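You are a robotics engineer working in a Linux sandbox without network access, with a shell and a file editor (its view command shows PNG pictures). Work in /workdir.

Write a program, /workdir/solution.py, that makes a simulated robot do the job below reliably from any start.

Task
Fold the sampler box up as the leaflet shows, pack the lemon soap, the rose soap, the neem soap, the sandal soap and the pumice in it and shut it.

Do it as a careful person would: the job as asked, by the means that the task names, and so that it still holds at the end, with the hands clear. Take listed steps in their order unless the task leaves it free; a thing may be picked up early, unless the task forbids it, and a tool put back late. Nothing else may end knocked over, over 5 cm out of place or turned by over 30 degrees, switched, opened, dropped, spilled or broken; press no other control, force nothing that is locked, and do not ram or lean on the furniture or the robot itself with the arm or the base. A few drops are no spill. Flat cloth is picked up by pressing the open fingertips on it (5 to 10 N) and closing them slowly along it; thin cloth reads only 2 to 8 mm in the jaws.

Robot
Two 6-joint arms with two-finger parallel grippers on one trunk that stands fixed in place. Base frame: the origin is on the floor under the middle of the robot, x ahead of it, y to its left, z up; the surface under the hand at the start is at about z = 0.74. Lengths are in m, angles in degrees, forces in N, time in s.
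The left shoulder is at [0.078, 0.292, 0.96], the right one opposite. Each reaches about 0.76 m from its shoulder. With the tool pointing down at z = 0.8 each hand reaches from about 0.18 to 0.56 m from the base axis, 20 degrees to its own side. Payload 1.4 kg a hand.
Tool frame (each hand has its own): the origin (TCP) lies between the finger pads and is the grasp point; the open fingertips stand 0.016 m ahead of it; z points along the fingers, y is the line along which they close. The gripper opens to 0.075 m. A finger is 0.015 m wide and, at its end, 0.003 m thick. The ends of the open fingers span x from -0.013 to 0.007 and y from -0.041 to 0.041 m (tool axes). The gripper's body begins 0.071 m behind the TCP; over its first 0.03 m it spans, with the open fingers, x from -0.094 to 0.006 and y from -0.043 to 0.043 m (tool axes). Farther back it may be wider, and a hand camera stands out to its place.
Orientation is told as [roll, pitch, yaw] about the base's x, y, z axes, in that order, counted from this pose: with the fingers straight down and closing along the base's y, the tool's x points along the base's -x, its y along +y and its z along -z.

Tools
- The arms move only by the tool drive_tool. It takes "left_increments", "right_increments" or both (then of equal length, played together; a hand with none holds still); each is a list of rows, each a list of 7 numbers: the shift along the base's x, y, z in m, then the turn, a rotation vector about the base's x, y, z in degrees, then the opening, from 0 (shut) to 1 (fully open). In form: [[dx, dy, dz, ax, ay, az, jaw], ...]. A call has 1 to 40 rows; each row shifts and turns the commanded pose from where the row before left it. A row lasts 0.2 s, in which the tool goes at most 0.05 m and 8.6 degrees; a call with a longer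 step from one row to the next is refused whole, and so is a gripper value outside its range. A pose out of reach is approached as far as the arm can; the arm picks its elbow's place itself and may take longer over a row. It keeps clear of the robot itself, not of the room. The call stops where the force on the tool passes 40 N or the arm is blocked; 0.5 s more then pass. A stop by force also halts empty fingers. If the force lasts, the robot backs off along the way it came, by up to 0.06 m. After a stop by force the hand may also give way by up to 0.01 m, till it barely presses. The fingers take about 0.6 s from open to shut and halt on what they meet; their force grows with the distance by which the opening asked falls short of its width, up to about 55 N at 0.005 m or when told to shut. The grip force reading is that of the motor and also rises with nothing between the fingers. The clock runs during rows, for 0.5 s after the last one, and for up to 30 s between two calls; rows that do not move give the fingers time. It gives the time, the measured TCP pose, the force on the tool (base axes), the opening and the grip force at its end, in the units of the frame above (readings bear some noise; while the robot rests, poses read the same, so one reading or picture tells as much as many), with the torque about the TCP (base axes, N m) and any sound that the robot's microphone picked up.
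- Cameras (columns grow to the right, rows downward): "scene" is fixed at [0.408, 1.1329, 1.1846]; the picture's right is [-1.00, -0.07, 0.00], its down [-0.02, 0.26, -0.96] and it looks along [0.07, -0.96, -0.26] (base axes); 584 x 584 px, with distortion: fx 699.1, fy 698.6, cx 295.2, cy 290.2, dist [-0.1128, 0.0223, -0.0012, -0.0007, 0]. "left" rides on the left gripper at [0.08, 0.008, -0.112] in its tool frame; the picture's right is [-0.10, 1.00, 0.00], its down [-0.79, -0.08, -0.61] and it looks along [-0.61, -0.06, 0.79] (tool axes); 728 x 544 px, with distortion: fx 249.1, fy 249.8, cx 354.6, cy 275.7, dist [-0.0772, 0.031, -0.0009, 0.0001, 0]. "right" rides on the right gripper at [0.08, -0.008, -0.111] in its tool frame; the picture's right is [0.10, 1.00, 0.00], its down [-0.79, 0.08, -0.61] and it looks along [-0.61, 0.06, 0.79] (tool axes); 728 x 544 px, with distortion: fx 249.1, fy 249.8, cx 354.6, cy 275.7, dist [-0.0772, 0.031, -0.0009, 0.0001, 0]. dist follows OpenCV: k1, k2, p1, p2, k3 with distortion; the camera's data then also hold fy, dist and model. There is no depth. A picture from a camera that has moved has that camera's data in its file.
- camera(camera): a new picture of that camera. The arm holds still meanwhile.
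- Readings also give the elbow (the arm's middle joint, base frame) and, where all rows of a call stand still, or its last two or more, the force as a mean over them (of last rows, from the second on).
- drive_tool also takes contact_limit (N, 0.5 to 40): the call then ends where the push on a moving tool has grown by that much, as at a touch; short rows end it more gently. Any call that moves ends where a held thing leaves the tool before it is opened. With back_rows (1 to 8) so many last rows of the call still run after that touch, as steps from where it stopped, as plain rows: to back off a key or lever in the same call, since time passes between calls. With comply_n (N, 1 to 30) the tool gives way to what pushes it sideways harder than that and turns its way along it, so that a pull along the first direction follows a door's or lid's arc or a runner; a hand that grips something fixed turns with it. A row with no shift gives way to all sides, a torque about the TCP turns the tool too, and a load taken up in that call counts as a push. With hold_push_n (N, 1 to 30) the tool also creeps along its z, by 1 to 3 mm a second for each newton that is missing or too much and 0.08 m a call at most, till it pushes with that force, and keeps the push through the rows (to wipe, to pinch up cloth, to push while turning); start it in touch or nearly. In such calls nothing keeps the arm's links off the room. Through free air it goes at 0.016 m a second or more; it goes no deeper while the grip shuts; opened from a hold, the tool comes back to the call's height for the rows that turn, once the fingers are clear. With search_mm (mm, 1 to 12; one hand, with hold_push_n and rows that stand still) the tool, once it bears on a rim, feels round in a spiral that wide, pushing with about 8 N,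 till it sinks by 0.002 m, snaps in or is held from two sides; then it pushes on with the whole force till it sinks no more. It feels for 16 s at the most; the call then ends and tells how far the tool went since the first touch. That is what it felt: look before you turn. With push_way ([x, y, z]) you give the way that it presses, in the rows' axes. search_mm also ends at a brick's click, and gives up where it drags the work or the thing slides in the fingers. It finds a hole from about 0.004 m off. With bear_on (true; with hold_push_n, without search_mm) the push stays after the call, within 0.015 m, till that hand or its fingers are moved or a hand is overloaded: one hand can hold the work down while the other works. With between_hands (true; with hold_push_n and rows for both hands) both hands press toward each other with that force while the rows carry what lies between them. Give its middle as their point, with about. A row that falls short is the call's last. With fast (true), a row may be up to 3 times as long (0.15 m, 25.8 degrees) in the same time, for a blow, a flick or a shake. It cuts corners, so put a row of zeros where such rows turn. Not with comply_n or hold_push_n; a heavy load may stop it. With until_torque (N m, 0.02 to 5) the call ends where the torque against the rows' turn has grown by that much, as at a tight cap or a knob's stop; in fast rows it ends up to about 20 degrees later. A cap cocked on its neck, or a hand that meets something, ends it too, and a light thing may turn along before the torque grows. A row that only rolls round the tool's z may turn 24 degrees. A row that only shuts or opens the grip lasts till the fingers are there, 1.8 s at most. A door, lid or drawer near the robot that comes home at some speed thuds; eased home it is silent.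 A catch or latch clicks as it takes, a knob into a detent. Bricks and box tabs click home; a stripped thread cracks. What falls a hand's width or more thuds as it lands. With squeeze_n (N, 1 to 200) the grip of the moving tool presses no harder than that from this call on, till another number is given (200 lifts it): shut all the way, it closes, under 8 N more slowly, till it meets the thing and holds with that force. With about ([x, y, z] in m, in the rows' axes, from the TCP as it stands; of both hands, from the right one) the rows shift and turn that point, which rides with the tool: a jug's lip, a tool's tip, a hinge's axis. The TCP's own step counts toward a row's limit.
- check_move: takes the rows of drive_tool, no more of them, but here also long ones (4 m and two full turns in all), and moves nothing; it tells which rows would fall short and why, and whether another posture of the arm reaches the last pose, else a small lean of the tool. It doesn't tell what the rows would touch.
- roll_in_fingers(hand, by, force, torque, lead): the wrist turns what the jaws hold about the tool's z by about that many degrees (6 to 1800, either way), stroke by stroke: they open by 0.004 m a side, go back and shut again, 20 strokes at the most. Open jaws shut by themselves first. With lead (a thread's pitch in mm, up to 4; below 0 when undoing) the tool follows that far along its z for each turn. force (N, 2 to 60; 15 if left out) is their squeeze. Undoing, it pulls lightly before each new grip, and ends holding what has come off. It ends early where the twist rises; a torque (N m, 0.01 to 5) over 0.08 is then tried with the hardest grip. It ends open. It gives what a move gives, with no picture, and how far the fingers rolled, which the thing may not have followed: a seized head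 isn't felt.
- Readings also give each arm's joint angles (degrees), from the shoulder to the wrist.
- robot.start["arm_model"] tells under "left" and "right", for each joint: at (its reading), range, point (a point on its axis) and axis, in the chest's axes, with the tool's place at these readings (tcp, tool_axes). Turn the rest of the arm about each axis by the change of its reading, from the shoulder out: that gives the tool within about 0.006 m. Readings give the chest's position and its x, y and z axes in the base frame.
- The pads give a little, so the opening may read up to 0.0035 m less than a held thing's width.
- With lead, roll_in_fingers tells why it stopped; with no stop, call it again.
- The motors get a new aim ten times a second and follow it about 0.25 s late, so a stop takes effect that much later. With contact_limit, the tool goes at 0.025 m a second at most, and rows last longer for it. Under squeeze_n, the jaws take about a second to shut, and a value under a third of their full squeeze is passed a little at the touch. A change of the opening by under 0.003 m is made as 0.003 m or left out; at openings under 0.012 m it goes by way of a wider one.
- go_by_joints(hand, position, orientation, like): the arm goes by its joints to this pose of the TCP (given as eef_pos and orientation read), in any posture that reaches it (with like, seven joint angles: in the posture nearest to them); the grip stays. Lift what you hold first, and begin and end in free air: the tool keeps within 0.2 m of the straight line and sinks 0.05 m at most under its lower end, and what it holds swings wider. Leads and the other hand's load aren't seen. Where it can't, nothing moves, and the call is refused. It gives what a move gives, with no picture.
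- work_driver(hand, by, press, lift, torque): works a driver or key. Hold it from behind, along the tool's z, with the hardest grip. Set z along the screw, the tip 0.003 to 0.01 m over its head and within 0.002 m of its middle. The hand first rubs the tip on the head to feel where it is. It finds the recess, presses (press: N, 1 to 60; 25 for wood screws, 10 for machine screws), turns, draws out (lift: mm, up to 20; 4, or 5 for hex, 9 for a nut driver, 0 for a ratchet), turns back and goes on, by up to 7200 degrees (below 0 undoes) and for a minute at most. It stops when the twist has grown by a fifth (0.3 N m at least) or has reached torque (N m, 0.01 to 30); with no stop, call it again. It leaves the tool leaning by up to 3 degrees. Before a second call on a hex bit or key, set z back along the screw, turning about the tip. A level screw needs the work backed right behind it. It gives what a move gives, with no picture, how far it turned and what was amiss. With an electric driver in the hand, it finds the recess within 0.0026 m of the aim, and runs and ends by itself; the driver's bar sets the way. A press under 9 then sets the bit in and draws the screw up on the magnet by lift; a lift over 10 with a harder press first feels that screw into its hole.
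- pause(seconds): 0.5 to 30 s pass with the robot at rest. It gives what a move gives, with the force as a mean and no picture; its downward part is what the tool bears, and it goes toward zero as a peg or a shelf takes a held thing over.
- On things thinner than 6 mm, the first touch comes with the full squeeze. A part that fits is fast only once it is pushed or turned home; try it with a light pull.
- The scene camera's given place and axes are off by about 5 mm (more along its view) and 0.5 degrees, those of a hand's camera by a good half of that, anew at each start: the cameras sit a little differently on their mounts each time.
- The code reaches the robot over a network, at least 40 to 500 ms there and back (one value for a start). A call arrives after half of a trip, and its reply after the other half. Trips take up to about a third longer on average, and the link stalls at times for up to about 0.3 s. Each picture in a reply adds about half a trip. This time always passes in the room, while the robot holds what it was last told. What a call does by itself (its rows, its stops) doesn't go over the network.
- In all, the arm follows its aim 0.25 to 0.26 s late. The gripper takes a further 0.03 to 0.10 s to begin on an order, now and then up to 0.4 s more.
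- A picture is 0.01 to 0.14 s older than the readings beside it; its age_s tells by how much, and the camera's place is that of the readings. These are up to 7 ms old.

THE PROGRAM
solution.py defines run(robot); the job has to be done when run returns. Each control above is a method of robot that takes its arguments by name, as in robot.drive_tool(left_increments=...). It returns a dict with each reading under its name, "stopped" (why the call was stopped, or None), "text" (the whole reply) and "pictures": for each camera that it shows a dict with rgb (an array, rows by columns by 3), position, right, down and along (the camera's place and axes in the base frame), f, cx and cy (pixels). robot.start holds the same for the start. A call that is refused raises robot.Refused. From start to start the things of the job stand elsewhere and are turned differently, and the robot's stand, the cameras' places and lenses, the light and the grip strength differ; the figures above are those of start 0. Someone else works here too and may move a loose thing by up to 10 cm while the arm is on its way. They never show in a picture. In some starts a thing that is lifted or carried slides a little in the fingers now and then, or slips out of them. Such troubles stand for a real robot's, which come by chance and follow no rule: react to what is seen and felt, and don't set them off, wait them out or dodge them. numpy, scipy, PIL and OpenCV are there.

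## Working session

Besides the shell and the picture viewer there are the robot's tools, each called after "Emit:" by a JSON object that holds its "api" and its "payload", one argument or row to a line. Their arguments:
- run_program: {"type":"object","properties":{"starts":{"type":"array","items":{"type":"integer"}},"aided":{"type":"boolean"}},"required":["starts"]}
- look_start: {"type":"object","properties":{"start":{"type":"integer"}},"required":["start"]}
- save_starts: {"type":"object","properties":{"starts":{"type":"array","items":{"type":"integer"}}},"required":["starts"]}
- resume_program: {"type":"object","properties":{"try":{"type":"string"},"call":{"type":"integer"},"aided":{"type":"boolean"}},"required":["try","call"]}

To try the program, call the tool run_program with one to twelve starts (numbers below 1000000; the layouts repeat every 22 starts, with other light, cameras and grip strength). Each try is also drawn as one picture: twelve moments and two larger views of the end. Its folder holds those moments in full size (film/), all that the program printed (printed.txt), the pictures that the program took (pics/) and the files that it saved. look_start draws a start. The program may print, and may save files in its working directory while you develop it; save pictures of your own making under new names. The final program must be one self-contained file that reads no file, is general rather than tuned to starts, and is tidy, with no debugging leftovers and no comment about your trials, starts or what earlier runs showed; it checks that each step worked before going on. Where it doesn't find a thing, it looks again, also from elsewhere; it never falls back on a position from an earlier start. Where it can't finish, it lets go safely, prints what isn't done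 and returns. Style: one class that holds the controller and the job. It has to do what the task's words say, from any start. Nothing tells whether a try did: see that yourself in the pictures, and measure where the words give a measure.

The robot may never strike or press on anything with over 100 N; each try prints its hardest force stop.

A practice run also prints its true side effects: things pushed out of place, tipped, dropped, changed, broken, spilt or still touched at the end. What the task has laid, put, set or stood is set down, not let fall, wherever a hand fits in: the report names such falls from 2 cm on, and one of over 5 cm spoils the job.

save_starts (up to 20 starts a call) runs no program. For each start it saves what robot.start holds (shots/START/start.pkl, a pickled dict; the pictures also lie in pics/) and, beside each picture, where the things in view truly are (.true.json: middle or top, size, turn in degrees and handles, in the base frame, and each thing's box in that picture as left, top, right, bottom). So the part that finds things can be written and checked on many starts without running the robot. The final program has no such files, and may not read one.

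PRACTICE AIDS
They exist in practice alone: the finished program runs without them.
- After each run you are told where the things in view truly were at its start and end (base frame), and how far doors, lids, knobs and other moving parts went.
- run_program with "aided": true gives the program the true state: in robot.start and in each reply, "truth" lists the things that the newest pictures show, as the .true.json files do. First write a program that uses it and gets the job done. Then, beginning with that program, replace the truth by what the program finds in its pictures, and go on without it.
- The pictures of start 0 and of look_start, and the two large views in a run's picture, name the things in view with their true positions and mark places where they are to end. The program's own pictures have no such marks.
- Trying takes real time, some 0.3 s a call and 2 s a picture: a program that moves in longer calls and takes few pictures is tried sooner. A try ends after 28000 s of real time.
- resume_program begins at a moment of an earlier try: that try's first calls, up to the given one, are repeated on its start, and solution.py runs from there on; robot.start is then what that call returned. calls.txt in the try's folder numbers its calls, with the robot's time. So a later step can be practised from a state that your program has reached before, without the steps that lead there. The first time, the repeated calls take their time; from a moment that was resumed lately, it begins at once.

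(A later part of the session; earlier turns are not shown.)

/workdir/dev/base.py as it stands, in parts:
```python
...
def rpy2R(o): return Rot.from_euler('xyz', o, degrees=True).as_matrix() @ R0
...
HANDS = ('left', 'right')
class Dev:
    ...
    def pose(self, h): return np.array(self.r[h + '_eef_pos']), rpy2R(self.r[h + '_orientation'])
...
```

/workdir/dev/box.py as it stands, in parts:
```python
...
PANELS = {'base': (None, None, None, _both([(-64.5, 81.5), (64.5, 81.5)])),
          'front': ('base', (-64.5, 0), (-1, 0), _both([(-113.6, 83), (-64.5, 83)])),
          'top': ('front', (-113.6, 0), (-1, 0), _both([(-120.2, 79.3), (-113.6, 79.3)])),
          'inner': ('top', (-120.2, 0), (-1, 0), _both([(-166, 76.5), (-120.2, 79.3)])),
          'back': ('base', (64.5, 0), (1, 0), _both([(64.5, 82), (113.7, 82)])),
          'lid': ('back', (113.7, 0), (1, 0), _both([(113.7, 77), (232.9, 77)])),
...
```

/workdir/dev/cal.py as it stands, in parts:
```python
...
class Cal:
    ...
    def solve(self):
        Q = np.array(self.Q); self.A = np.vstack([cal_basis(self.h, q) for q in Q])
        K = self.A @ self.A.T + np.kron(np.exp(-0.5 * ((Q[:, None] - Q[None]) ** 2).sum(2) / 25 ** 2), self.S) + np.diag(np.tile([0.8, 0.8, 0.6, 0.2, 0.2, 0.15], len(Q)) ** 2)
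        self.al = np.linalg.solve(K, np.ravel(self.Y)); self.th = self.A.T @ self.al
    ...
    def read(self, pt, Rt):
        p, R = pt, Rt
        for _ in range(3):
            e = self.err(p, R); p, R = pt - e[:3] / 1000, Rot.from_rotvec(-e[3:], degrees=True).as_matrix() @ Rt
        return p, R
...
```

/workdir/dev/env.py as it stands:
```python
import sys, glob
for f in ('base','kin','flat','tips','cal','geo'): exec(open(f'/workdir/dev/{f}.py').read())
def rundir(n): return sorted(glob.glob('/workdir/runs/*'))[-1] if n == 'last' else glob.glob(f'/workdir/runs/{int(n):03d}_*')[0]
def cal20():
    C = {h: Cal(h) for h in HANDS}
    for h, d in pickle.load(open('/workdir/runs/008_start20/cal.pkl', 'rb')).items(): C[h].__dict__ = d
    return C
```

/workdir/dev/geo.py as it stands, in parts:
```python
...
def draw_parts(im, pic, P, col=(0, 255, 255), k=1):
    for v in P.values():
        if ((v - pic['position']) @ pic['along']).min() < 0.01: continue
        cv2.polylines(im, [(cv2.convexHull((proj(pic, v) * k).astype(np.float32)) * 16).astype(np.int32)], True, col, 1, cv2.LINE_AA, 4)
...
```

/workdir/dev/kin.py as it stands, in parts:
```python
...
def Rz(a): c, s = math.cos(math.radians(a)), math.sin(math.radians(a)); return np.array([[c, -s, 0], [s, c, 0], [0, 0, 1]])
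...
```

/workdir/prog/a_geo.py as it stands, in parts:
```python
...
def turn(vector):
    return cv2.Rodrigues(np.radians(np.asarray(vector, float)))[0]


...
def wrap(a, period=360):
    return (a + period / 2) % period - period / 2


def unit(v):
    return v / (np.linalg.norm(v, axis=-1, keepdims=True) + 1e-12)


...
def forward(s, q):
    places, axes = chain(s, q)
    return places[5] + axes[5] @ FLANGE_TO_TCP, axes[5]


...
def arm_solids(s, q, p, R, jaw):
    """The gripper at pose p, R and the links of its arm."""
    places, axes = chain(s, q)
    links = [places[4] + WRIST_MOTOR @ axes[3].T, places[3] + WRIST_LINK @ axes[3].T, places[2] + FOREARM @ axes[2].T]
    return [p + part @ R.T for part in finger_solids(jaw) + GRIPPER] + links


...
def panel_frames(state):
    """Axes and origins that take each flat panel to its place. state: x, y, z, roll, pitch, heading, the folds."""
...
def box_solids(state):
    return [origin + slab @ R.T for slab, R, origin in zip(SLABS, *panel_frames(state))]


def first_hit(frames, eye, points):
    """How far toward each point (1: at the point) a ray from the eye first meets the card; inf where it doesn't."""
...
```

```bash
cd /workdir; cat > prog/b_see.py <<'E'
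# ---------------------------------------------------------------- pictures

def make_view(picture):
    """A picture with its camera, white-balanced, and maps of card colour and of thin dark lines."""
    rgb = cv2.GaussianBlur(np.asarray(picture['rgb'], np.float32), (0, 0), 0.6)
    some = rgb[::4, ::4].reshape(-1, 3)
    some = some[(some.mean(1) > 35) & (some.max(1) < 245)]
    some /= some.mean(1, keepdims=True)
    grey = np.abs(some - np.median(some, 0)).max(1) <= 0.1
    rgb /= np.median(some[grey] if grey.any() else some, 0)
    red, green, blue = cv2.split(rgb)
    total = red + green + blue + 20
    warm, leafy = (red - blue) / total, (green - (red + blue) / 2) / total
    card = np.clip(warm / 0.125, 0, 1) * np.clip((0.33 - warm) / 0.05, 0, 1)
    card *= np.clip((0.06 - np.abs(leafy - 0.008)) / 0.025, 0, 1)
    light = np.log(total)
    dark = cv2.morphologyEx(light, cv2.MORPH_BLACKHAT, np.ones((9, 9))) * (cv2.blur(card, (7, 7)) > 0.6)
    return SimpleNamespace(
        eye=np.array(picture['position']) * 1000 - TABLE,
        axes=np.array([picture['right'], picture['down'], picture['along']], float).T,
        focal=vec(picture['f'], picture.get('fy', picture['f'])), centre=vec(picture['cx'], picture['cy']),
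        lens=np.array(picture.get('dist', np.zeros(5)), float), grey=total / 3, warm=warm, leafy=leafy,
        card=card, dark=dark, screen=np.full(total.shape, np.inf, np.float32))


def moved(view, shift, pivot):
    """The view with its camera shifted and turned about a pivot."""
    R = turn(shift[3:])
    return SimpleNamespace(**{**vars(view), 'eye': pivot + shift[:3] + R @ (view.eye - pivot), 'axes': R @ view.axes})


def project(view, points):
    seen = (points - view.eye) @ view.axes
    x, y = (seen[:, :2] / np.maximum(seen[:, 2:], 5)).T
    k1, k2, p1, p2, k3 = view.lens
    r2 = np.minimum(x * x + y * y, 6)
    radial = 1 + r2 * (k1 + r2 * (k2 + r2 * k3))
    bent = np.c_[x * radial + 2 * p1 * x * y + p2 * (r2 + 2 * x * x), y * radial + 2 * p2 * x * y + p1 * (r2 + 2 * y * y)]
    return np.clip(bent * view.focal + view.centre, -9999, 9999), seen[:, 2]


def rays(view, pixels):
    flat = ((np.array(pixels, float) - view.centre) / view.focal).reshape(-1, 1, 2)
    flat = cv2.undistortPointsIter(flat, np.eye(3), view.lens, None, None, (3, 30, 1e-9))[:, 0]
    return np.c_[flat, np.ones(len(flat))] @ view.axes.T


def on_plane(view, pixels, z):
    d = rays(view, pixels)
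    return view.eye + d * ((z - view.eye[2]) / np.minimum(d[:, 2:], -1e-3))


def sample(image, pixels, outside=0.0):
    pixels = np.asarray(pixels, np.float32)
    flat = pixels.reshape(len(pixels), -1, 2)
    return cv2.remap(image, flat, None, cv2.INTER_LINEAR, borderValue=outside).reshape(pixels.shape[:-1])


def screen_off(view, solids, margin):
    """Notes from what depth on the solids hide the picture."""
    for solid in solids:
        pixels, depth = project(view, solid)
        if depth.max() > 20:
            near = max(depth.min(), 20)
            patch = np.zeros(view.screen.shape, np.uint8)
            hull = cv2.convexHull(pixels.astype(np.int32))
            cv2.fillConvexPoly(patch, hull, 1)
            cv2.polylines(patch, [hull], True, 1, int(2 * min(margin * view.focal[0] / max(depth.mean(), 20), 30)) + 3)
            np.minimum(view.screen, near, out=view.screen, where=patch > 0)


def in_sight(view, pixels, depth):
    height, width = view.screen.shape
    x, y = np.moveaxis(np.round(pixels).astype(int), -1, 0)
    inside = (x > 3) & (y > 3) & (x < width - 4) & (y < height - 4) & (depth > 30)
    return inside & (view.screen[np.clip(y, 0, height - 1), np.clip(x, 0, width - 1)] > depth + 3)


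def seen_edges(view, state, picked):
    """Those of the picked edge samples that show: on the box's outline, or as a cut edge in front of more card."""
    frames = panel_frames(state)
    index = np.flatnonzero(picked)
    R = frames[0][EDGES.panel[index]]
    point, along, out = [np.einsum('nij,nj->ni', R, a[index]) for a in (EDGES.point, EDGES.along, EDGES.out)]
    point += frames[1][EDGES.panel[index]]
    ray = unit(point - view.eye)
    across = unit(np.cross(ray, along))
    across *= np.sign((across * out).sum(1, keepdims=True) + 1e-9)
    pixel, depth = project(view, point)
    tangent, step = project(view, point + along)[0] - pixel, project(view, point + across)[0] - pixel
    normal = unit(step - unit(tangent) * (step * unit(tangent)).sum(1, keepdims=True))
    scale = np.maximum((step * normal).sum(1), 1e-3)
    rim = 1.5 * np.where(EDGES.cut[index], np.abs((across * R[:, :, 2]).sum(1)), 1)
    probes = [point + across * (rim + off / scale)[:, None] for off in (1.2, 4)] + [point + 0.3 * out]
    near, far, own = first_hit(frames, view.eye, np.vstack(probes)).reshape(3, -1)
    outline = np.isinf(near) & np.isinf(far)
    facing = EDGES.cut[index] & ((out * ray).sum(1) * scale < -0.5) & (own > 1 - 2 / np.maximum(depth, 5))
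    pixel += normal * (rim * scale * outline)[:, None]
    keep = (outline | facing) & in_sight(view, pixel, depth)
    found = dict(index=index, point=point, across=across, pixel=pixel, tangent=tangent, normal=normal, scale=scale,
                 outline=outline, worth=np.minimum(1, np.linalg.norm(tangent, axis=1) * 1.5))
    return SimpleNamespace(frames=frames, **{name: a[keep] for name, a in found.items()})


def edge_response(view, edges, reach):
    """How much the picture looks like each edge, pixel by pixel across it."""
    offsets = np.arange(-reach - 2, reach + 3)
    line = edges.pixel[:, None] + offsets[:, None] * edges.normal[:, None]
    card = np.mean([sample(view.card, line + k * edges.tangent[:, None], np.nan) for k in (-1, 1)], 0)
    dark = np.mean([sample(view.dark, line + k * edges.tangent[:, None]) for k in (-4, -2, 0, 2, 4)], 0)
    step = np.nan_to_num(card[:, :-4] + card[:, 1:-3] - card[:, 3:-1] - card[:, 4:]) / 1.6
    ridge = (dark[:, 1:-3] + 2 * dark[:, 2:-2] + dark[:, 3:-1]) / 4
    return np.where(edges.outline[:, None], step, np.tanh(ridge / 0.4))


def edge_score(view, state, picked):
    edges = seen_edges(view, state, picked)
    if not len(edges.index):
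        return 0.0
    return edges.worth @ (np.clip(edge_response(view, edges, 1).max(1), 0, 0.8) - 0.33)


def edge_gradients(edges, state, pivot):
    """How each edge moves across the picture with the box's pose, its folds and the camera's pose."""
    axes, origins = edges.frames
    moment = np.cross(edges.point, edges.across)

    def turning(about, through):
        return np.radians(moment @ about.T + edges.across @ np.cross(through, about).T)

    creases = origins + np.einsum('nij,nj->ni', axes, [p.crease for p in PANELS])
    hinges = np.einsum('nij,nj->ni', axes, [p.axis for p in PANELS])
    folds = turning(hinges, creases) * CARRIED[EDGES.panel[edges.index]]
    return np.c_[edges.across, turning(Rz(state[5]).T, state[:3]), folds[:, 1:],
                 -edges.across, -turning(np.eye(3), pivot)]


def settle(view, pivot, guess, prior, spread, picked, ranges):
    """Fits box and camera to the picked edges. Gives the fit, its information and how many edges matched."""
    stiffness = np.linalg.inv(spread)
    information, hits, shown = stiffness, np.zeros(len(PANELS)), np.zeros(len(PANELS))
    for reach in ranges:
        aimed = moved(view, guess[20:], pivot)
        edges = seen_edges(aimed, guess, picked)
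        if len(edges.index) < 5:
            break
        response = edge_response(aimed, edges, reach + 1)
        offsets, rows = np.arange(-reach, reach + 1), np.arange(len(response))
        best = (response[:, 1:-1] * np.exp(-0.3 * (offsets / reach) ** 2)).argmax(1)
        before, peak, after = [response[rows, best + k] for k in range(3)]
        shift = offsets[best] + np.clip((after - before) / np.maximum(4 * peak - 2 * before - 2 * after, 1e-3), -1, 1)
        found = (peak > 0.35) & in_sight(aimed, edges.pixel + shift[:, None] * edges.normal,
                                         project(aimed, edges.point)[1])
        J = edge_gradients(edges, guess, pivot)
        noise = np.hypot(np.where(edges.outline, 0.5, 1.0) / edges.scale, 0.3)
        weight = found * edges.worth / (noise ** 2 * np.maximum(1, EDGES.length[edges.index] / 15))
        change = np.zeros(26)
        for loose in (1, 0.6, 0.35, 0.25):
            miss = shift - J @ change * edges.scale
            trust = weight / (1 + (miss / max(1.2, reach * loose)) ** 2) ** 2
            information = stiffness + J.T @ (J * trust[:, None])
            change = np.linalg.solve(information, J.T @ (trust * shift / edges.scale) + stiffness @ (prior - guess))
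        guess = guess + change
        owner = EDGES.panel[edges.index]
        hits = np.bincount(owner, edges.worth * (found & (np.abs(miss) < 1.5)), len(PANELS))
        shown = np.bincount(owner, edges.worth * (edges.outline | found), len(PANELS))
    return guess, information, hits, shown


def track(view, pivot, prior, spread):
    """Finds the box near where it is expected. prior: the box's state and the camera's shift."""
    sigma = np.r_[0, np.sqrt(np.diag(spread))[6:20]]
    doubtful = sigma > 4.01
    known = ~CARRIED[:, doubtful].any(1)[EDGES.panel]
    edges = seen_edges(moved(view, prior[20:], pivot), prior, known)
    reach = 4
    if len(edges.index):
        J = edge_gradients(edges, prior, pivot) * edges.scale[:, None]
        reach = int(np.clip(2.5 * np.sqrt(np.median(((J @ spread) * J).sum(1))) + 3, 5, 36))
    ranges = [r for r in (36, 26, 18, 12, 8, 5) if r < reach]
    guess = settle(view, pivot, prior, prior, spread, known, [reach] + ranges + [3])[0]
    aimed = moved(view, guess[20:], pivot)
    for k in np.flatnonzero(doubtful):
        if doubtful[:k][CARRIED[k, :k]].any():
            continue
        doubtful[k] = False
        picked = (CARRIED[:, k] & ~CARRIED[:, doubtful].any(1))[EDGES.panel]
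        angles = prior[5 + k] + np.arange(-3 * sigma[k], 3 * sigma[k], 2.0)
        angles = angles[(angles > -45) & (angles < 175)]
        scores = np.array([edge_score(aimed, np.r_[guess[:5 + k], a, guess[6 + k:]], picked) for a in angles])
        scores -= 0.25 * ((angles - prior[5 + k]) / sigma[k]) ** 2
        best = angles[scores.argmax()]
        if scores.max() > 1.5 + max(scores[np.abs(angles - best) > 13].max(initial=0), 0):
            guess[5 + k] = best
        else:
            doubtful[k] = True
    return settle(view, pivot, guess, prior, spread, ~CARRIED[:, doubtful].any(1)[EDGES.panel], (4, 3, 2))


def table_grid(step):
    xs, ys = np.arange(0, 900, step), np.arange(-600, 600, step)
    return np.stack(np.broadcast_arrays(xs[:, None], ys, 0), 2).astype(float)


def from_above(view, image, grid):
    """A map of the picture laid on the table, and where it can be seen."""
    pixels, depth = project(view, grid.reshape(-1, 3))
    pixels, depth = pixels.reshape(*grid.shape[:2], 2), depth.reshape(grid.shape[:2])
    return sample(image, pixels), in_sight(view, pixels, depth)


def search_box(view, state, headings, step=4):
    """Looks for the box's outline all over the table. Gives the state that fits best, and how well."""
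    grid = table_grid(step)
    card, seen = from_above(view, view.card, grid)
    card = np.pad((2 * card - 1) * seen, 50).astype(np.float32)
    best = (0, state)
    for heading in headings:
        turned = np.r_[state[:2], 0, 0, 0, heading, state[6:20]]
        shape = np.zeros((160, 160), np.uint8)
        for solid in box_solids(turned):
            drop = np.minimum(view.eye[2] / np.maximum(view.eye[2] - solid[:, 2:], 1), 4)
            shadow = view.eye[:2] + (solid - view.eye)[:, :2] * drop - state[:2]
            cv2.fillConvexPoly(shape, cv2.convexHull(np.round(shadow[:, ::-1] / step + 80).astype(np.int32)), 1)
        pattern = 2 * shape.astype(np.float32) - cv2.dilate(shape, np.ones((15, 15)))
        pattern *= 1 - 0.7 * cv2.erode(shape, np.ones((13, 13)))
        _, score, _, (j, i) = cv2.minMaxLoc(cv2.matchTemplate(card, pattern, cv2.TM_CCORR) / np.abs(pattern).sum())
        if score > best[0]:
            best = (score, np.r_[grid[0, 0, :2] + vec(i + 30, j + 30) * step, turned[2:]])
    return best[1], best[0]


E
cat > /tmp/t.py <<'E'
for f in ('a_geo','b_see'): exec(open(f'/workdir/prog/{f}.py').read())
import time,pickle
np.set_printoptions(precision=1,suppress=True,linewidth=200)
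L=pickle.load(open('dev/layouts.pkl','rb'))
for n in list(range(26))+[33,44,46]:
    st=pickle.load(open(f'shots/{n}/start.pkl','rb')); t=time.time(); v=make_view(st['pictures']['scene'])
    screen_off(v,[BEAM],8)
    for s in SIDES:
        q=np.delete(st[HAND[s]+'_joint angles'],2); screen_off(v,arm_solids(s,q,*forward(s,q),75),20)
    t1=time.time(); s0=np.zeros(20); s0[0]=400
    x,sc=search_box(v,s0,range(-180,180,6)); t2=time.time()
    S=np.diag(np.r_[10,10,.3,.2,.2,4,[0.5]*14,5,5,5,.5,.5,.5]**2)
    g,I,h,sh=track(v,v.eye,np.r_[x,np.zeros(6)],S); t3=time.time()
    b=L[n%22]['sampler box']; tr=vec(b['centre'][0]*1000,b['centre'][1]*1000,wrap(b['yaw']+90))
    print(n,'%.2f'%sc,x[[0,1,5]]-tr,g[[0,1,5]]-tr,'%.0f/%.0f'%(h.sum(),sh.sum()),'%.2f %.2f %.2f'%(t1-t,t2-t1,t3-t2))
E
python3 /tmp/t.py
```

```text
0 0.81 [ 2.  1. -1.] [ 1.   1.3 -0.7] 190/190 0.06 0.16 0.06
1 0.69 [  9. -25.   0.] [ 6.4 -8.7 -0.6] 144/144 0.05 0.15 0.05
2 0.80 [ -4. -12.   0.] [-2.   3.  -0.5] 139/139 0.03 0.14 0.05
3 0.77 [ -9. -24.   0.] [-6.5 -9.5  0.3] 164/164 0.04 0.16 0.05
4 0.83 [ 5. 15.  2.] [0.5 3.2 0. ] 198/200 0.03 0.14 0.05
5 0.78 [ -2. -15.   1.] [-1.5  2.7 -0.2] 162/162 0.04 0.13 0.05
6 0.79 [ -1. -13.  -3.] [ -0.2 -12.5  -0.8] 227/227 0.04 0.15 0.06
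7 0.80 [ 1. 10.  1.] [-0.6  8.1  0. ] 141/142 0.04 0.14 0.05
8 0.83 [-2.  2. -1.] [-5.1  5.4 -0.1] 152/152 0.03 0.13 0.05
9 0.83 [ 3.  9. -1.] [4.1 2.7 0.2] 185/185 0.04 0.19 0.06
10 0.79 [1. 4. 1.] [-1.6  0.5  0.7] 176/176 0.04 0.15 0.06
11 0.68 [13.  3.  1.] [ 9.2 11.5  1. ] 132/133 0.04 0.14 0.05
12 0.80 [1. 6. 0.] [0.6 4.  0.3] 177/179 0.03 0.15 0.06
13 0.85 [  1. -20.   1.] [  0.2 -12.7  -0.2] 223/228 0.04 0.16 0.06
14 0.81 [-1.  3. -2.] [-0.6 -5.5  0.2] 193/193 0.04 0.16 0.06
15 0.77 [-2. 10. -2.] [-3.3 -1.8  0.1] 171/171 0.04 0.15 0.05
16 0.81 [ 1.  3. -1.] [1.2 8.1 0.1] 190/191 0.03 0.13 0.05
17 0.85 [-4. 11. -1.] [-1.   8.4 -0.4] 161/163 0.03 0.13 0.05
18 0.71 [ 6. 13. -2.] [5.2 8.5 0.5] 179/179 0.03 0.13 0.05
19 0.83 [12.  1.  2.] [ 9.4 -4.6 -0.7] 196/196 0.03 0.13 0.05
20 0.80 [-1. -2.  1.] [-2.   0.9  0.1] 209/209 0.03 0.13 0.05
21 0.86 [ 6. 12.  1.] [2.  1.3 0.3] 192/192 0.04 0.13 0.05
22 0.79 [ 10. -11.  -1.] [ 4.9 -7.3 -0. ] 190/190 0.03 0.13 0.05
23 0.77 [-11.  -9.   0.] [-10.8  -4.   -0.3] 196/196 0.04 0.13 0.05
24 0.66 [-8. 36.  0.] [-2.7  9.7 -0.2] 141/141 0.03 0.13 0.05
25 0.82 [-9. 28.  0.] [-11.4   2.5   0.5] 167/167 0.03 0.13 0.04
33 0.58 [ 5. -5.  1.] [ 4.3 -1.9  0.7] 119/119 0.03 0.13 0.04
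44 0.79 [-2. 29. -1.] [-6.3 12.3 -0. ] 202/203 0.03 0.13 0.05
46 0.76 [-4. 12.  0.] [-1.1  0.5 -0.2] 137/138 0.03 0.13 0.05
```

```bash
cd /workdir; cat > /tmp/t.py <<'E'
exec(open('/workdir/dev/env.py').read())
import collections
E=[];T=collections.Counter()
for d in sorted(glob.glob('runs/0[2-7]*_start20')):
    if not os.path.exists(d+'/states.pkl'): continue
    S=pickle.load(open(d+'/states.pkl','rb'))
    for n,b in S.items():
        cmd,jaw,tr,r=pickle.loads(b)
        if r.get('stopped'): T[r['stopped'][:160]]+=1
        for l in r.get('text','').split('\n'):
            if not l.startswith(('left_','right_','chest','clock','left joints','right joints','truth')): T['TXT '+''.join(c for c in l if not c.isdigit())[:200]]+=1
        if '063' in d or '035' in d:
            for h in HANDS:
                p=np.array(r[h+'_eef_pos']); R=rpy2R(r[h+'_orientation'])
                if p[2]>0.84 and r[h+'_gripper_width']>0.02: E.append(np.r_[(p-cmd[h][0])*1000,Rot.from_matrix(R@cmd[h][1].T).as_rotvec(degrees=True)])
E=np.unique(np.round(E,2),axis=0); print(len(E),np.median(E,0),np.percentile(np.abs(E),[50,90],axis=0))
for k,v in T.most_common(30): print(v,k)
print(r['text'])
E
python3 /tmp/t.py; tail -5 runs/070_start20/calls.txt | cut -c1-200
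```

```text
95 [-0.33 -0.4  -0.92  0.08  0.15  0.01] [[1.02  0.8   1.05  0.25  0.19  0.15 ]
 [1.96  1.96  2.4   0.454 0.43  0.36 ]]
81 TXT the right forearm leant on something, up to  N
68 TXT stops so far: , the hardest at  N
35 TXT heard: click, click
14 TXT left hand out of reach, approached as far as the arm can: row  (row : the arm would meet the robot's body; short by . m and . degrees)
14 TXT right hand out of reach, approached as far as the arm can: row  (row : the arm would meet the other arm; short by . m and . degrees)
11 TXT stopped in row  (right hand): the force on the tool passed its limit at  N (the readings are from after the stop); the commanded pose is now the measured one
11 TXT right hand out of reach, approached as far as the arm can: row  (row : joint  at its end ( is at the shoulder); short by . m and . degrees)
7 TXT stopped in row  (left hand): the force on the tool passed its limit at  N (the readings are from after the stop); the commanded pose is now the measured one
3 TXT left hand out of reach, approached as far as the arm can: row  (row : joint  at its end ( is at the shoulder); short by . m and . degrees)
3 TXT left hand out of reach, approached as far as the arm can: row  (row : the arm would meet the other arm; short by . m and . degrees)
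2 stopped in row 3 (right hand): the force on the tool passed its limit at 40 N (the readings are from after the stop); the commanded pose is now the measured one
2 TXT right hand out of reach, approached as far as the arm can: row  (row : the arm would meet the robot's body; short by . m and . degrees)
2 stopped in row 6 (right hand): the force on the tool passed its limit at 48 N (the readings are from after the stop); the commanded pose is now the measured one
2 stopped in row 6 (right hand): the force on the tool passed its limit at 50 N (the readings are from after the stop); the commanded pose is now the measured one
2 stopped in row 2 (right hand): the force on the tool passed its limit at 64 N (the readings are from after the stop); the commanded pose is now the measured one
2 stopped in row 3 (right hand): the force on the tool passed its limit at 48 N (the readings are from after the stop); the commanded pose is now the measured one
2 stopped in row 3 (left hand): the force on the tool passed its limit at 40 N (the readings are from after the stop); the commanded pose is now the measured one
2 stopped in row 7 (left hand): the force on the tool passed its limit at 48 N (the readings are from after the stop); the commanded pose is now the measured one
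1 stopped in row 4 (left hand): the force on the tool passed its limit at 49 N (the readings are from after the stop); the commanded pose is now the measured one
1 stopped in row 4 (left hand): the force on the tool passed its limit at 56 N (the readings are from after the stop); the commanded pose is now the measured one
1 stopped in row 4 (left hand): the force on the tool passed its limit at 70 N (the readings are from after the stop); the commanded pose is now the measured one
1 stopped in row 4 (left hand): the held thing left the tool; the commanded pose is now the measured one
1 TXT stopped in row  (left hand): the held thing left the tool; the commanded pose is now the measured one
1 stopped in row 11 (right hand): the force on the tool passed its limit at 47 N (the readings are from after the stop); the commanded pose is now the measured on
1 stopped in row 7 (right hand): the held thing left the tool; the commanded pose is now the measured one
1 TXT stopped in row  (right hand): the held thing left the tool; the commanded pose is now the measured one
clock: 541.8
left_eef_pos: [0.3086, -0.0696, 0.9099]
left_orientation: [4.5, -48.8, -97.2]
left_wrist_force: [-0.1, -1.3, 0.7]
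left_mean force: [0.08, -0.07, -0.37]
left_ft_torque: [0.0, 0.0, 0.0]
left_gripper_width: 0.0614
left_grip_force: 0.1
left_joint angles: [47.8, 15.7, 0.0, 112.7, 11.8, 58.8, -35.8]
left_elbow: [0.1211, 0.2322, 1.214]
right_eef_pos: [0.4518, -0.0696, 0.7867]
right_orientation: [6.0, -32.8, 88.6]
right_wrist_force: [-0.1, -0.6, 0.1]
right_mean force: [-0.71, -0.09, 0.22]
right_ft_torque: [0.0, -0.01, 0.02]
right_gripper_width: 0.0
right_grip_force: 9.5
right_joint angles: [23.5, 46.3, 0.0, 85.8, 38.9, 57.8, -64.3]
right_elbow: [0.2538, -0.2158, 1.1421]
chest position: [0.0001, -0.0002, 0.96]
chest axes: [[1.0, 0.0, 0.0], [0.0, 1.0, 0.0], [0.0, 0.0, 1.0]]
245 527.1 s drive_tool
246 530.1 s drive_tool
247 531.2 s drive_tool
248 541.8 s pause
249 541.9 s camera
```

```bash
cd /workdir; cat > /tmp/t.py <<'E'
import glob,pickle,os
for d in sorted(glob.glob('runs/0[2-7]*_start20')):
    if not os.path.exists(d+'/states.pkl'): continue
    S=pickle.load(open(d+'/states.pkl','rb')); out=[]
    for n,b in sorted(S.items()):
        r=pickle.loads(b)[3]
        for l in r.get('text','').split('\n'):
            if 'leant' in l: out.append((n,l,r['right_eef_pos'],r['right_orientation'],r['left_eef_pos']))
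    if out: print(d[5:8],[o[0] for o in out],out[0][1:])
E
python3 /tmp/t.py; grep -n "^#7[0-9]\|^#8[0-9]\|^#9[0-9]" runs/031_start20/log.txt | cut -c1-190 | tail -18
```

```text
031 [69, 70] ('the right forearm leant on something, up to 9 N', [0.2855, -0.145, 0.7885], [-2.5, 2.5, 0.9], [0.3417, -0.0492, 0.767])
032 [69, 70] ('the right forearm leant on something, up to 9 N', [0.2855, -0.145, 0.7885], [-2.5, 2.5, 0.9], [0.3417, -0.0492, 0.767])
033 [69, 70] ('the right forearm leant on something, up to 9 N', [0.2855, -0.145, 0.7885], [-2.5, 2.5, 0.9], [0.3417, -0.0492, 0.767])
034 [69, 70] ('the right forearm leant on something, up to 9 N', [0.2855, -0.145, 0.7885], [-2.5, 2.5, 0.9], [0.3417, -0.0492, 0.767])
035 [69, 70] ('the right forearm leant on something, up to 9 N', [0.2855, -0.145, 0.7885], [-2.5, 2.5, 0.9], [0.3417, -0.0492, 0.767])
036 [69, 70] ('the right forearm leant on something, up to 9 N', [0.2855, -0.145, 0.7885], [-2.5, 2.5, 0.9], [0.3417, -0.0492, 0.767])
037 [69, 70] ('the right forearm leant on something, up to 9 N', [0.2855, -0.145, 0.7885], [-2.5, 2.5, 0.9], [0.3417, -0.0492, 0.767])
038 [69, 70, 122, 125, 126] ('the right forearm leant on something, up to 9 N', [0.2855, -0.145, 0.7885], [-2.5, 2.5, 0.9], [0.3417, -0.0492, 0.767])
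039 [69, 70] ('the right forearm leant on something, up to 9 N', [0.2855, -0.145, 0.7885], [-2.5, 2.5, 0.9], [0.3417, -0.0492, 0.767])
040 [69, 70] ('the right forearm leant on something, up to 9 N', [0.2855, -0.145, 0.7885], [-2.5, 2.5, 0.9], [0.3417, -0.0492, 0.767])
041 [69, 70] ('the right forearm leant on something, up to 9 N', [0.2855, -0.145, 0.7885], [-2.5, 2.5, 0.9], [0.3417, -0.0492, 0.767])
042 [69, 70] ('the right forearm leant on something, up to 9 N', [0.2855, -0.145, 0.7885], [-2.5, 2.5, 0.9], [0.3417, -0.0492, 0.767])
043 [69, 70] ('the right forearm leant on something, up to 9 N', [0.2855, -0.145, 0.7885], [-2.5, 2.5, 0.9], [0.3417, -0.0492, 0.767])
044 [69, 70] ('the right forearm leant on something, up to 9 N', [0.2855, -0.145, 0.7885], [-2.5, 2.5, 0.9], [0.3417, -0.0492, 0.767])
045 [69, 70] ('the right forearm leant on something, up to 9 N', [0.2855, -0.145, 0.7885], [-2.5, 2.5, 0.9], [0.3417, -0.0492, 0.767])
046 [69, 70] ('the right forearm leant on something, up to 9 N', [0.2855, -0.145, 0.7885], [-2.5, 2.5, 0.9], [0.3417, -0.0492, 0.767])
047 [69, 70] ('the right forearm leant on something, up to 9 N', [0.2855, -0.145, 0.7885], [-2.5, 2.5, 0.9], [0.3417, -0.0492, 0.767])
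048 [69, 70] ('the right forearm leant on something, up to 9 N', [0.2855, -0.145, 0.7885], [-2.5, 2.5, 0.9], [0.3417, -0.0492, 0.767])
049 [69, 70] ('the right forearm leant on something, up to 9 N', [0.2855, -0.145, 0.7885], [-2.5, 2.5, 0.9], [0.3417, -0.0492, 0.767])
050 [69, 70] ('the right forearm leant on something, up to 9 N', [0.2855, -0.145, 0.7885], [-2.5, 2.5, 0.9], [0.3417, -0.0492, 0.767])
051 [69, 70] ('the right forearm leant on something, up to 9 N', [0.2855, -0.145, 0.7885], [-2.5, 2.5, 0.9], [0.3417, -0.0492, 0.767])
052 [69, 70] ('the right forearm leant on something, up to 9 N', [0.2855, -0.145, 0.7885], [-2.5, 2.5, 0.9], [0.3417, -0.0492, 0.767])
053 [69, 70] ('the right forearm leant on something, up to 9 N', [0.2855, -0.145, 0.7885], [-2.5, 2.5, 0.9], [0.3417, -0.0492, 0.767])
054 [69, 70] ('the right forearm leant on something, up to 9 N', [0.2855, -0.145, 0.7885], [-2.5, 2.5, 0.9], [0.3417, -0.0492, 0.767])
055 [69, 70] ('the right forearm leant on something, up to 9 N', [0.2855, -0.145, 0.7885], [-2.5, 2.5, 0.9], [0.3417, -0.0492, 0.767])
056 [69, 70] ('the right forearm leant on something, up to 9 N', [0.2855, -0.145, 0.7885], [-2.5, 2.5, 0.9], [0.3417, -0.0492, 0.767])
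057 [69, 70] ('the right forearm leant on something, up to 9 N', [0.2855, -0.145, 0.7885], [-2.5, 2.5, 0.9], [0.3417, -0.0492, 0.767])
058 [69, 70] ('the right forearm leant on something, up to 9 N', [0.2855, -0.145, 0.7885], [-2.5, 2.5, 0.9], [0.3417, -0.0492, 0.767])
060 [69, 70] ('the right forearm leant on something, up to 9 N', [0.2855, -0.145, 0.7885], [-2.5, 2.5, 0.9], [0.3417, -0.0492, 0.767])
061 [69, 70] ('the right forearm leant on something, up to 9 N', [0.2855, -0.145, 0.7885], [-2.5, 2.5, 0.9], [0.3417, -0.0492, 0.767])
062 [69, 70] ('the right forearm leant on something, up to 9 N', [0.2855, -0.145, 0.7885], [-2.5, 2.5, 0.9], [0.3417, -0.0492, 0.767])
063 [69, 70] ('the right forearm leant on something, up to 9 N', [0.2855, -0.145, 0.7885], [-2.5, 2.5, 0.9], [0.3417, -0.0492, 0.767])
064 [69, 70] ('the right forearm leant on something, up to 9 N', [0.2855, -0.145, 0.7885], [-2.5, 2.5, 0.9], [0.3417, -0.0492, 0.767])
065 [69, 70] ('the right forearm leant on something, up to 9 N', [0.2855, -0.145, 0.7885], [-2.5, 2.5, 0.9], [0.3417, -0.0492, 0.767])
066 [69, 70] ('the right forearm leant on something, up to 9 N', [0.2855, -0.145, 0.7885], [-2.5, 2.5, 0.9], [0.3417, -0.0492, 0.767])
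067 [69, 70] ('the right forearm leant on something, up to 9 N', [0.2855, -0.145, 0.7885], [-2.5, 2.5, 0.9], [0.3417, -0.0492, 0.767])
068 [69, 70] ('the right forearm leant on something, up to 9 N', [0.2855, -0.145, 0.7885], [-2.5, 2.5, 0.9], [0.3417, -0.0492, 0.767])
069 [69, 70] ('the right forearm leant on something, up to 9 N', [0.2855, -0.145, 0.7885], [-2.5, 2.5, 0.9], [0.3417, -0.0492, 0.767])
070 [69, 70] ('the right forearm leant on something, up to 9 N', [0.2855, -0.145, 0.7885], [-2.5, 2.5, 0.9], [0.3417, -0.0492, 0.767])
16:#73 r 96,-54,20 at 94.2,-52.9,19.7 F4,-1,-2   B[350, -81, 741] -92 t0 LBE=88 LFE=94 LS=90 RBE=50 RS=90
17:#74 r 48,-70,33 at 41.7,-73.5,32.1 F3,-1,-0   B[350, -82, 741] -92 t0 LBE=88 LFE=94 LS=90 RBE=126 RFE=90 RS=84
18:#75 r 36,-68,33 at 28.2,-69.7,32.3 F1,0,-1   B[350, -82, 741] -92 t0 LBE=88 LFE=94 LS=90 RBE=147 RFE=90 RS=90
20:#76 r 36,-70,33 at 26.1,-72.5,32.9 F1,-1,-1   B[349, -82, 741] -92 t0 LBE=88 LFE=94 LS=90 RBE=152 RFE=90 RS=90
21:#77 pause 6 B[349, -82, 741] -92 t0 LBE=88 LFE=94 LS=90 RBE=153 RFE=90 RS=92
23:#85 l 5,82,24 at 3.9,81.5,23.7 F0,-0,0   B[349, -82, 742] -92 t0 LBE=88 LFE=94 LS=90 RBE=91 RFE=90 RS=90
24:#86 l 60,82,24 at 55.9,80.9,24.9 F-4,0,-1   B[400, -85, 743] -92 t1 LBE=88 LFE=94 LS=90 RBE=90 RFE=90 RS=90
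25:#87 l 45,82,71 at 33.3,83.1,62.0 F-3,-1,10   B[389, -83, 784] -94 t42 BW=-1 FW=42 LBE=88 LFE=93 LS=91 RBE=90 RFE=89 RS=90 WT=1
26:#88 pause 5 B[389, -83, 784] -94 t41 BW=-1 FW=41 LBE=88 LFE=93 LS=91 RBE=90 RFE=89 RS=90 WT=1
27:#89 l 60,82,24 at 61.4,83.1,23.5 F-2,-1,15   B[403, -84, 746] -92 t4 BW=5 FW=20 LBE=88 LFE=93 LS=90 RBE=90 RFE=89 RS=90 WT=1
28:#92 r -121,-42,76 at -119.1,-39.9,76.9 F-2,2,-2   B[404, -83, 746] -92 t2 BW=4 FW=50 IW=6 LBE=88 LFE=93 LS=92 RFE=89 RS=90 WT=7
29:#93 r -68,-42,90 at -65.9,-41.3,91.4 F-0,0,-0   B[405, -84, 744] -92 t2 BW=4 FW=82 IW=6 LBE=88 LFE=93 LS=90 RFE=89 RS=90 WT=7
30:#94 r -26,-42,55 at -28.1,-42.7,53.4 F-1,-1,4   B[409, -85, 741] -91 t0 FW=91 IW=11 LBE=88 LFE=93 LS=91 RBE=90 RFE=93 RS=90 WT=78
31:#95 r -26,-42,52 at -28.8,-43.6,47.3 F-0,2,4   B[409, -85, 741] -91 t0 FW=91 IW=10 LBE=88 LFE=93 LS=91 RBE=90 RFE=92 RS=90 WT=90
32:#96 r -30,-42,33 at -33.2,-41.1,33.4 F1,-1,5   B[408, -85, 741] -91 t0 FW=90 IW=32 LBE=88 LFE=93 LS=91 RBE=90 RFE=90 RS=90 WT=98
33:#97 r -48,-42,19 at -41.8,-38.9,22.8 F1,-1,6   B[408, -84, 741] -91 t0 FW=89 IW=60 LBE=88 LFE=90 LS=91 RBE=90 RFE=90 RS=90 WT=97
34:#98 r -61,-42,20 at -52.9,-39.0,22.0 F0,1,6   B[408, -84, 741] -91 t0 FW=89 IW=72 LBE=88 LFE=90 LS=91 RBE=90 RFE=90 RS=90 WT=90
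36:#99 r -61,-42,90 at -62.3,-41.2,89.0 F1,-0,0   B[406, -83, 741] -92 t0 BW=3 FW=52 IW=34 LBE=88 LFE=90 LS=90 RFE=89 RS=90 WT=54
```

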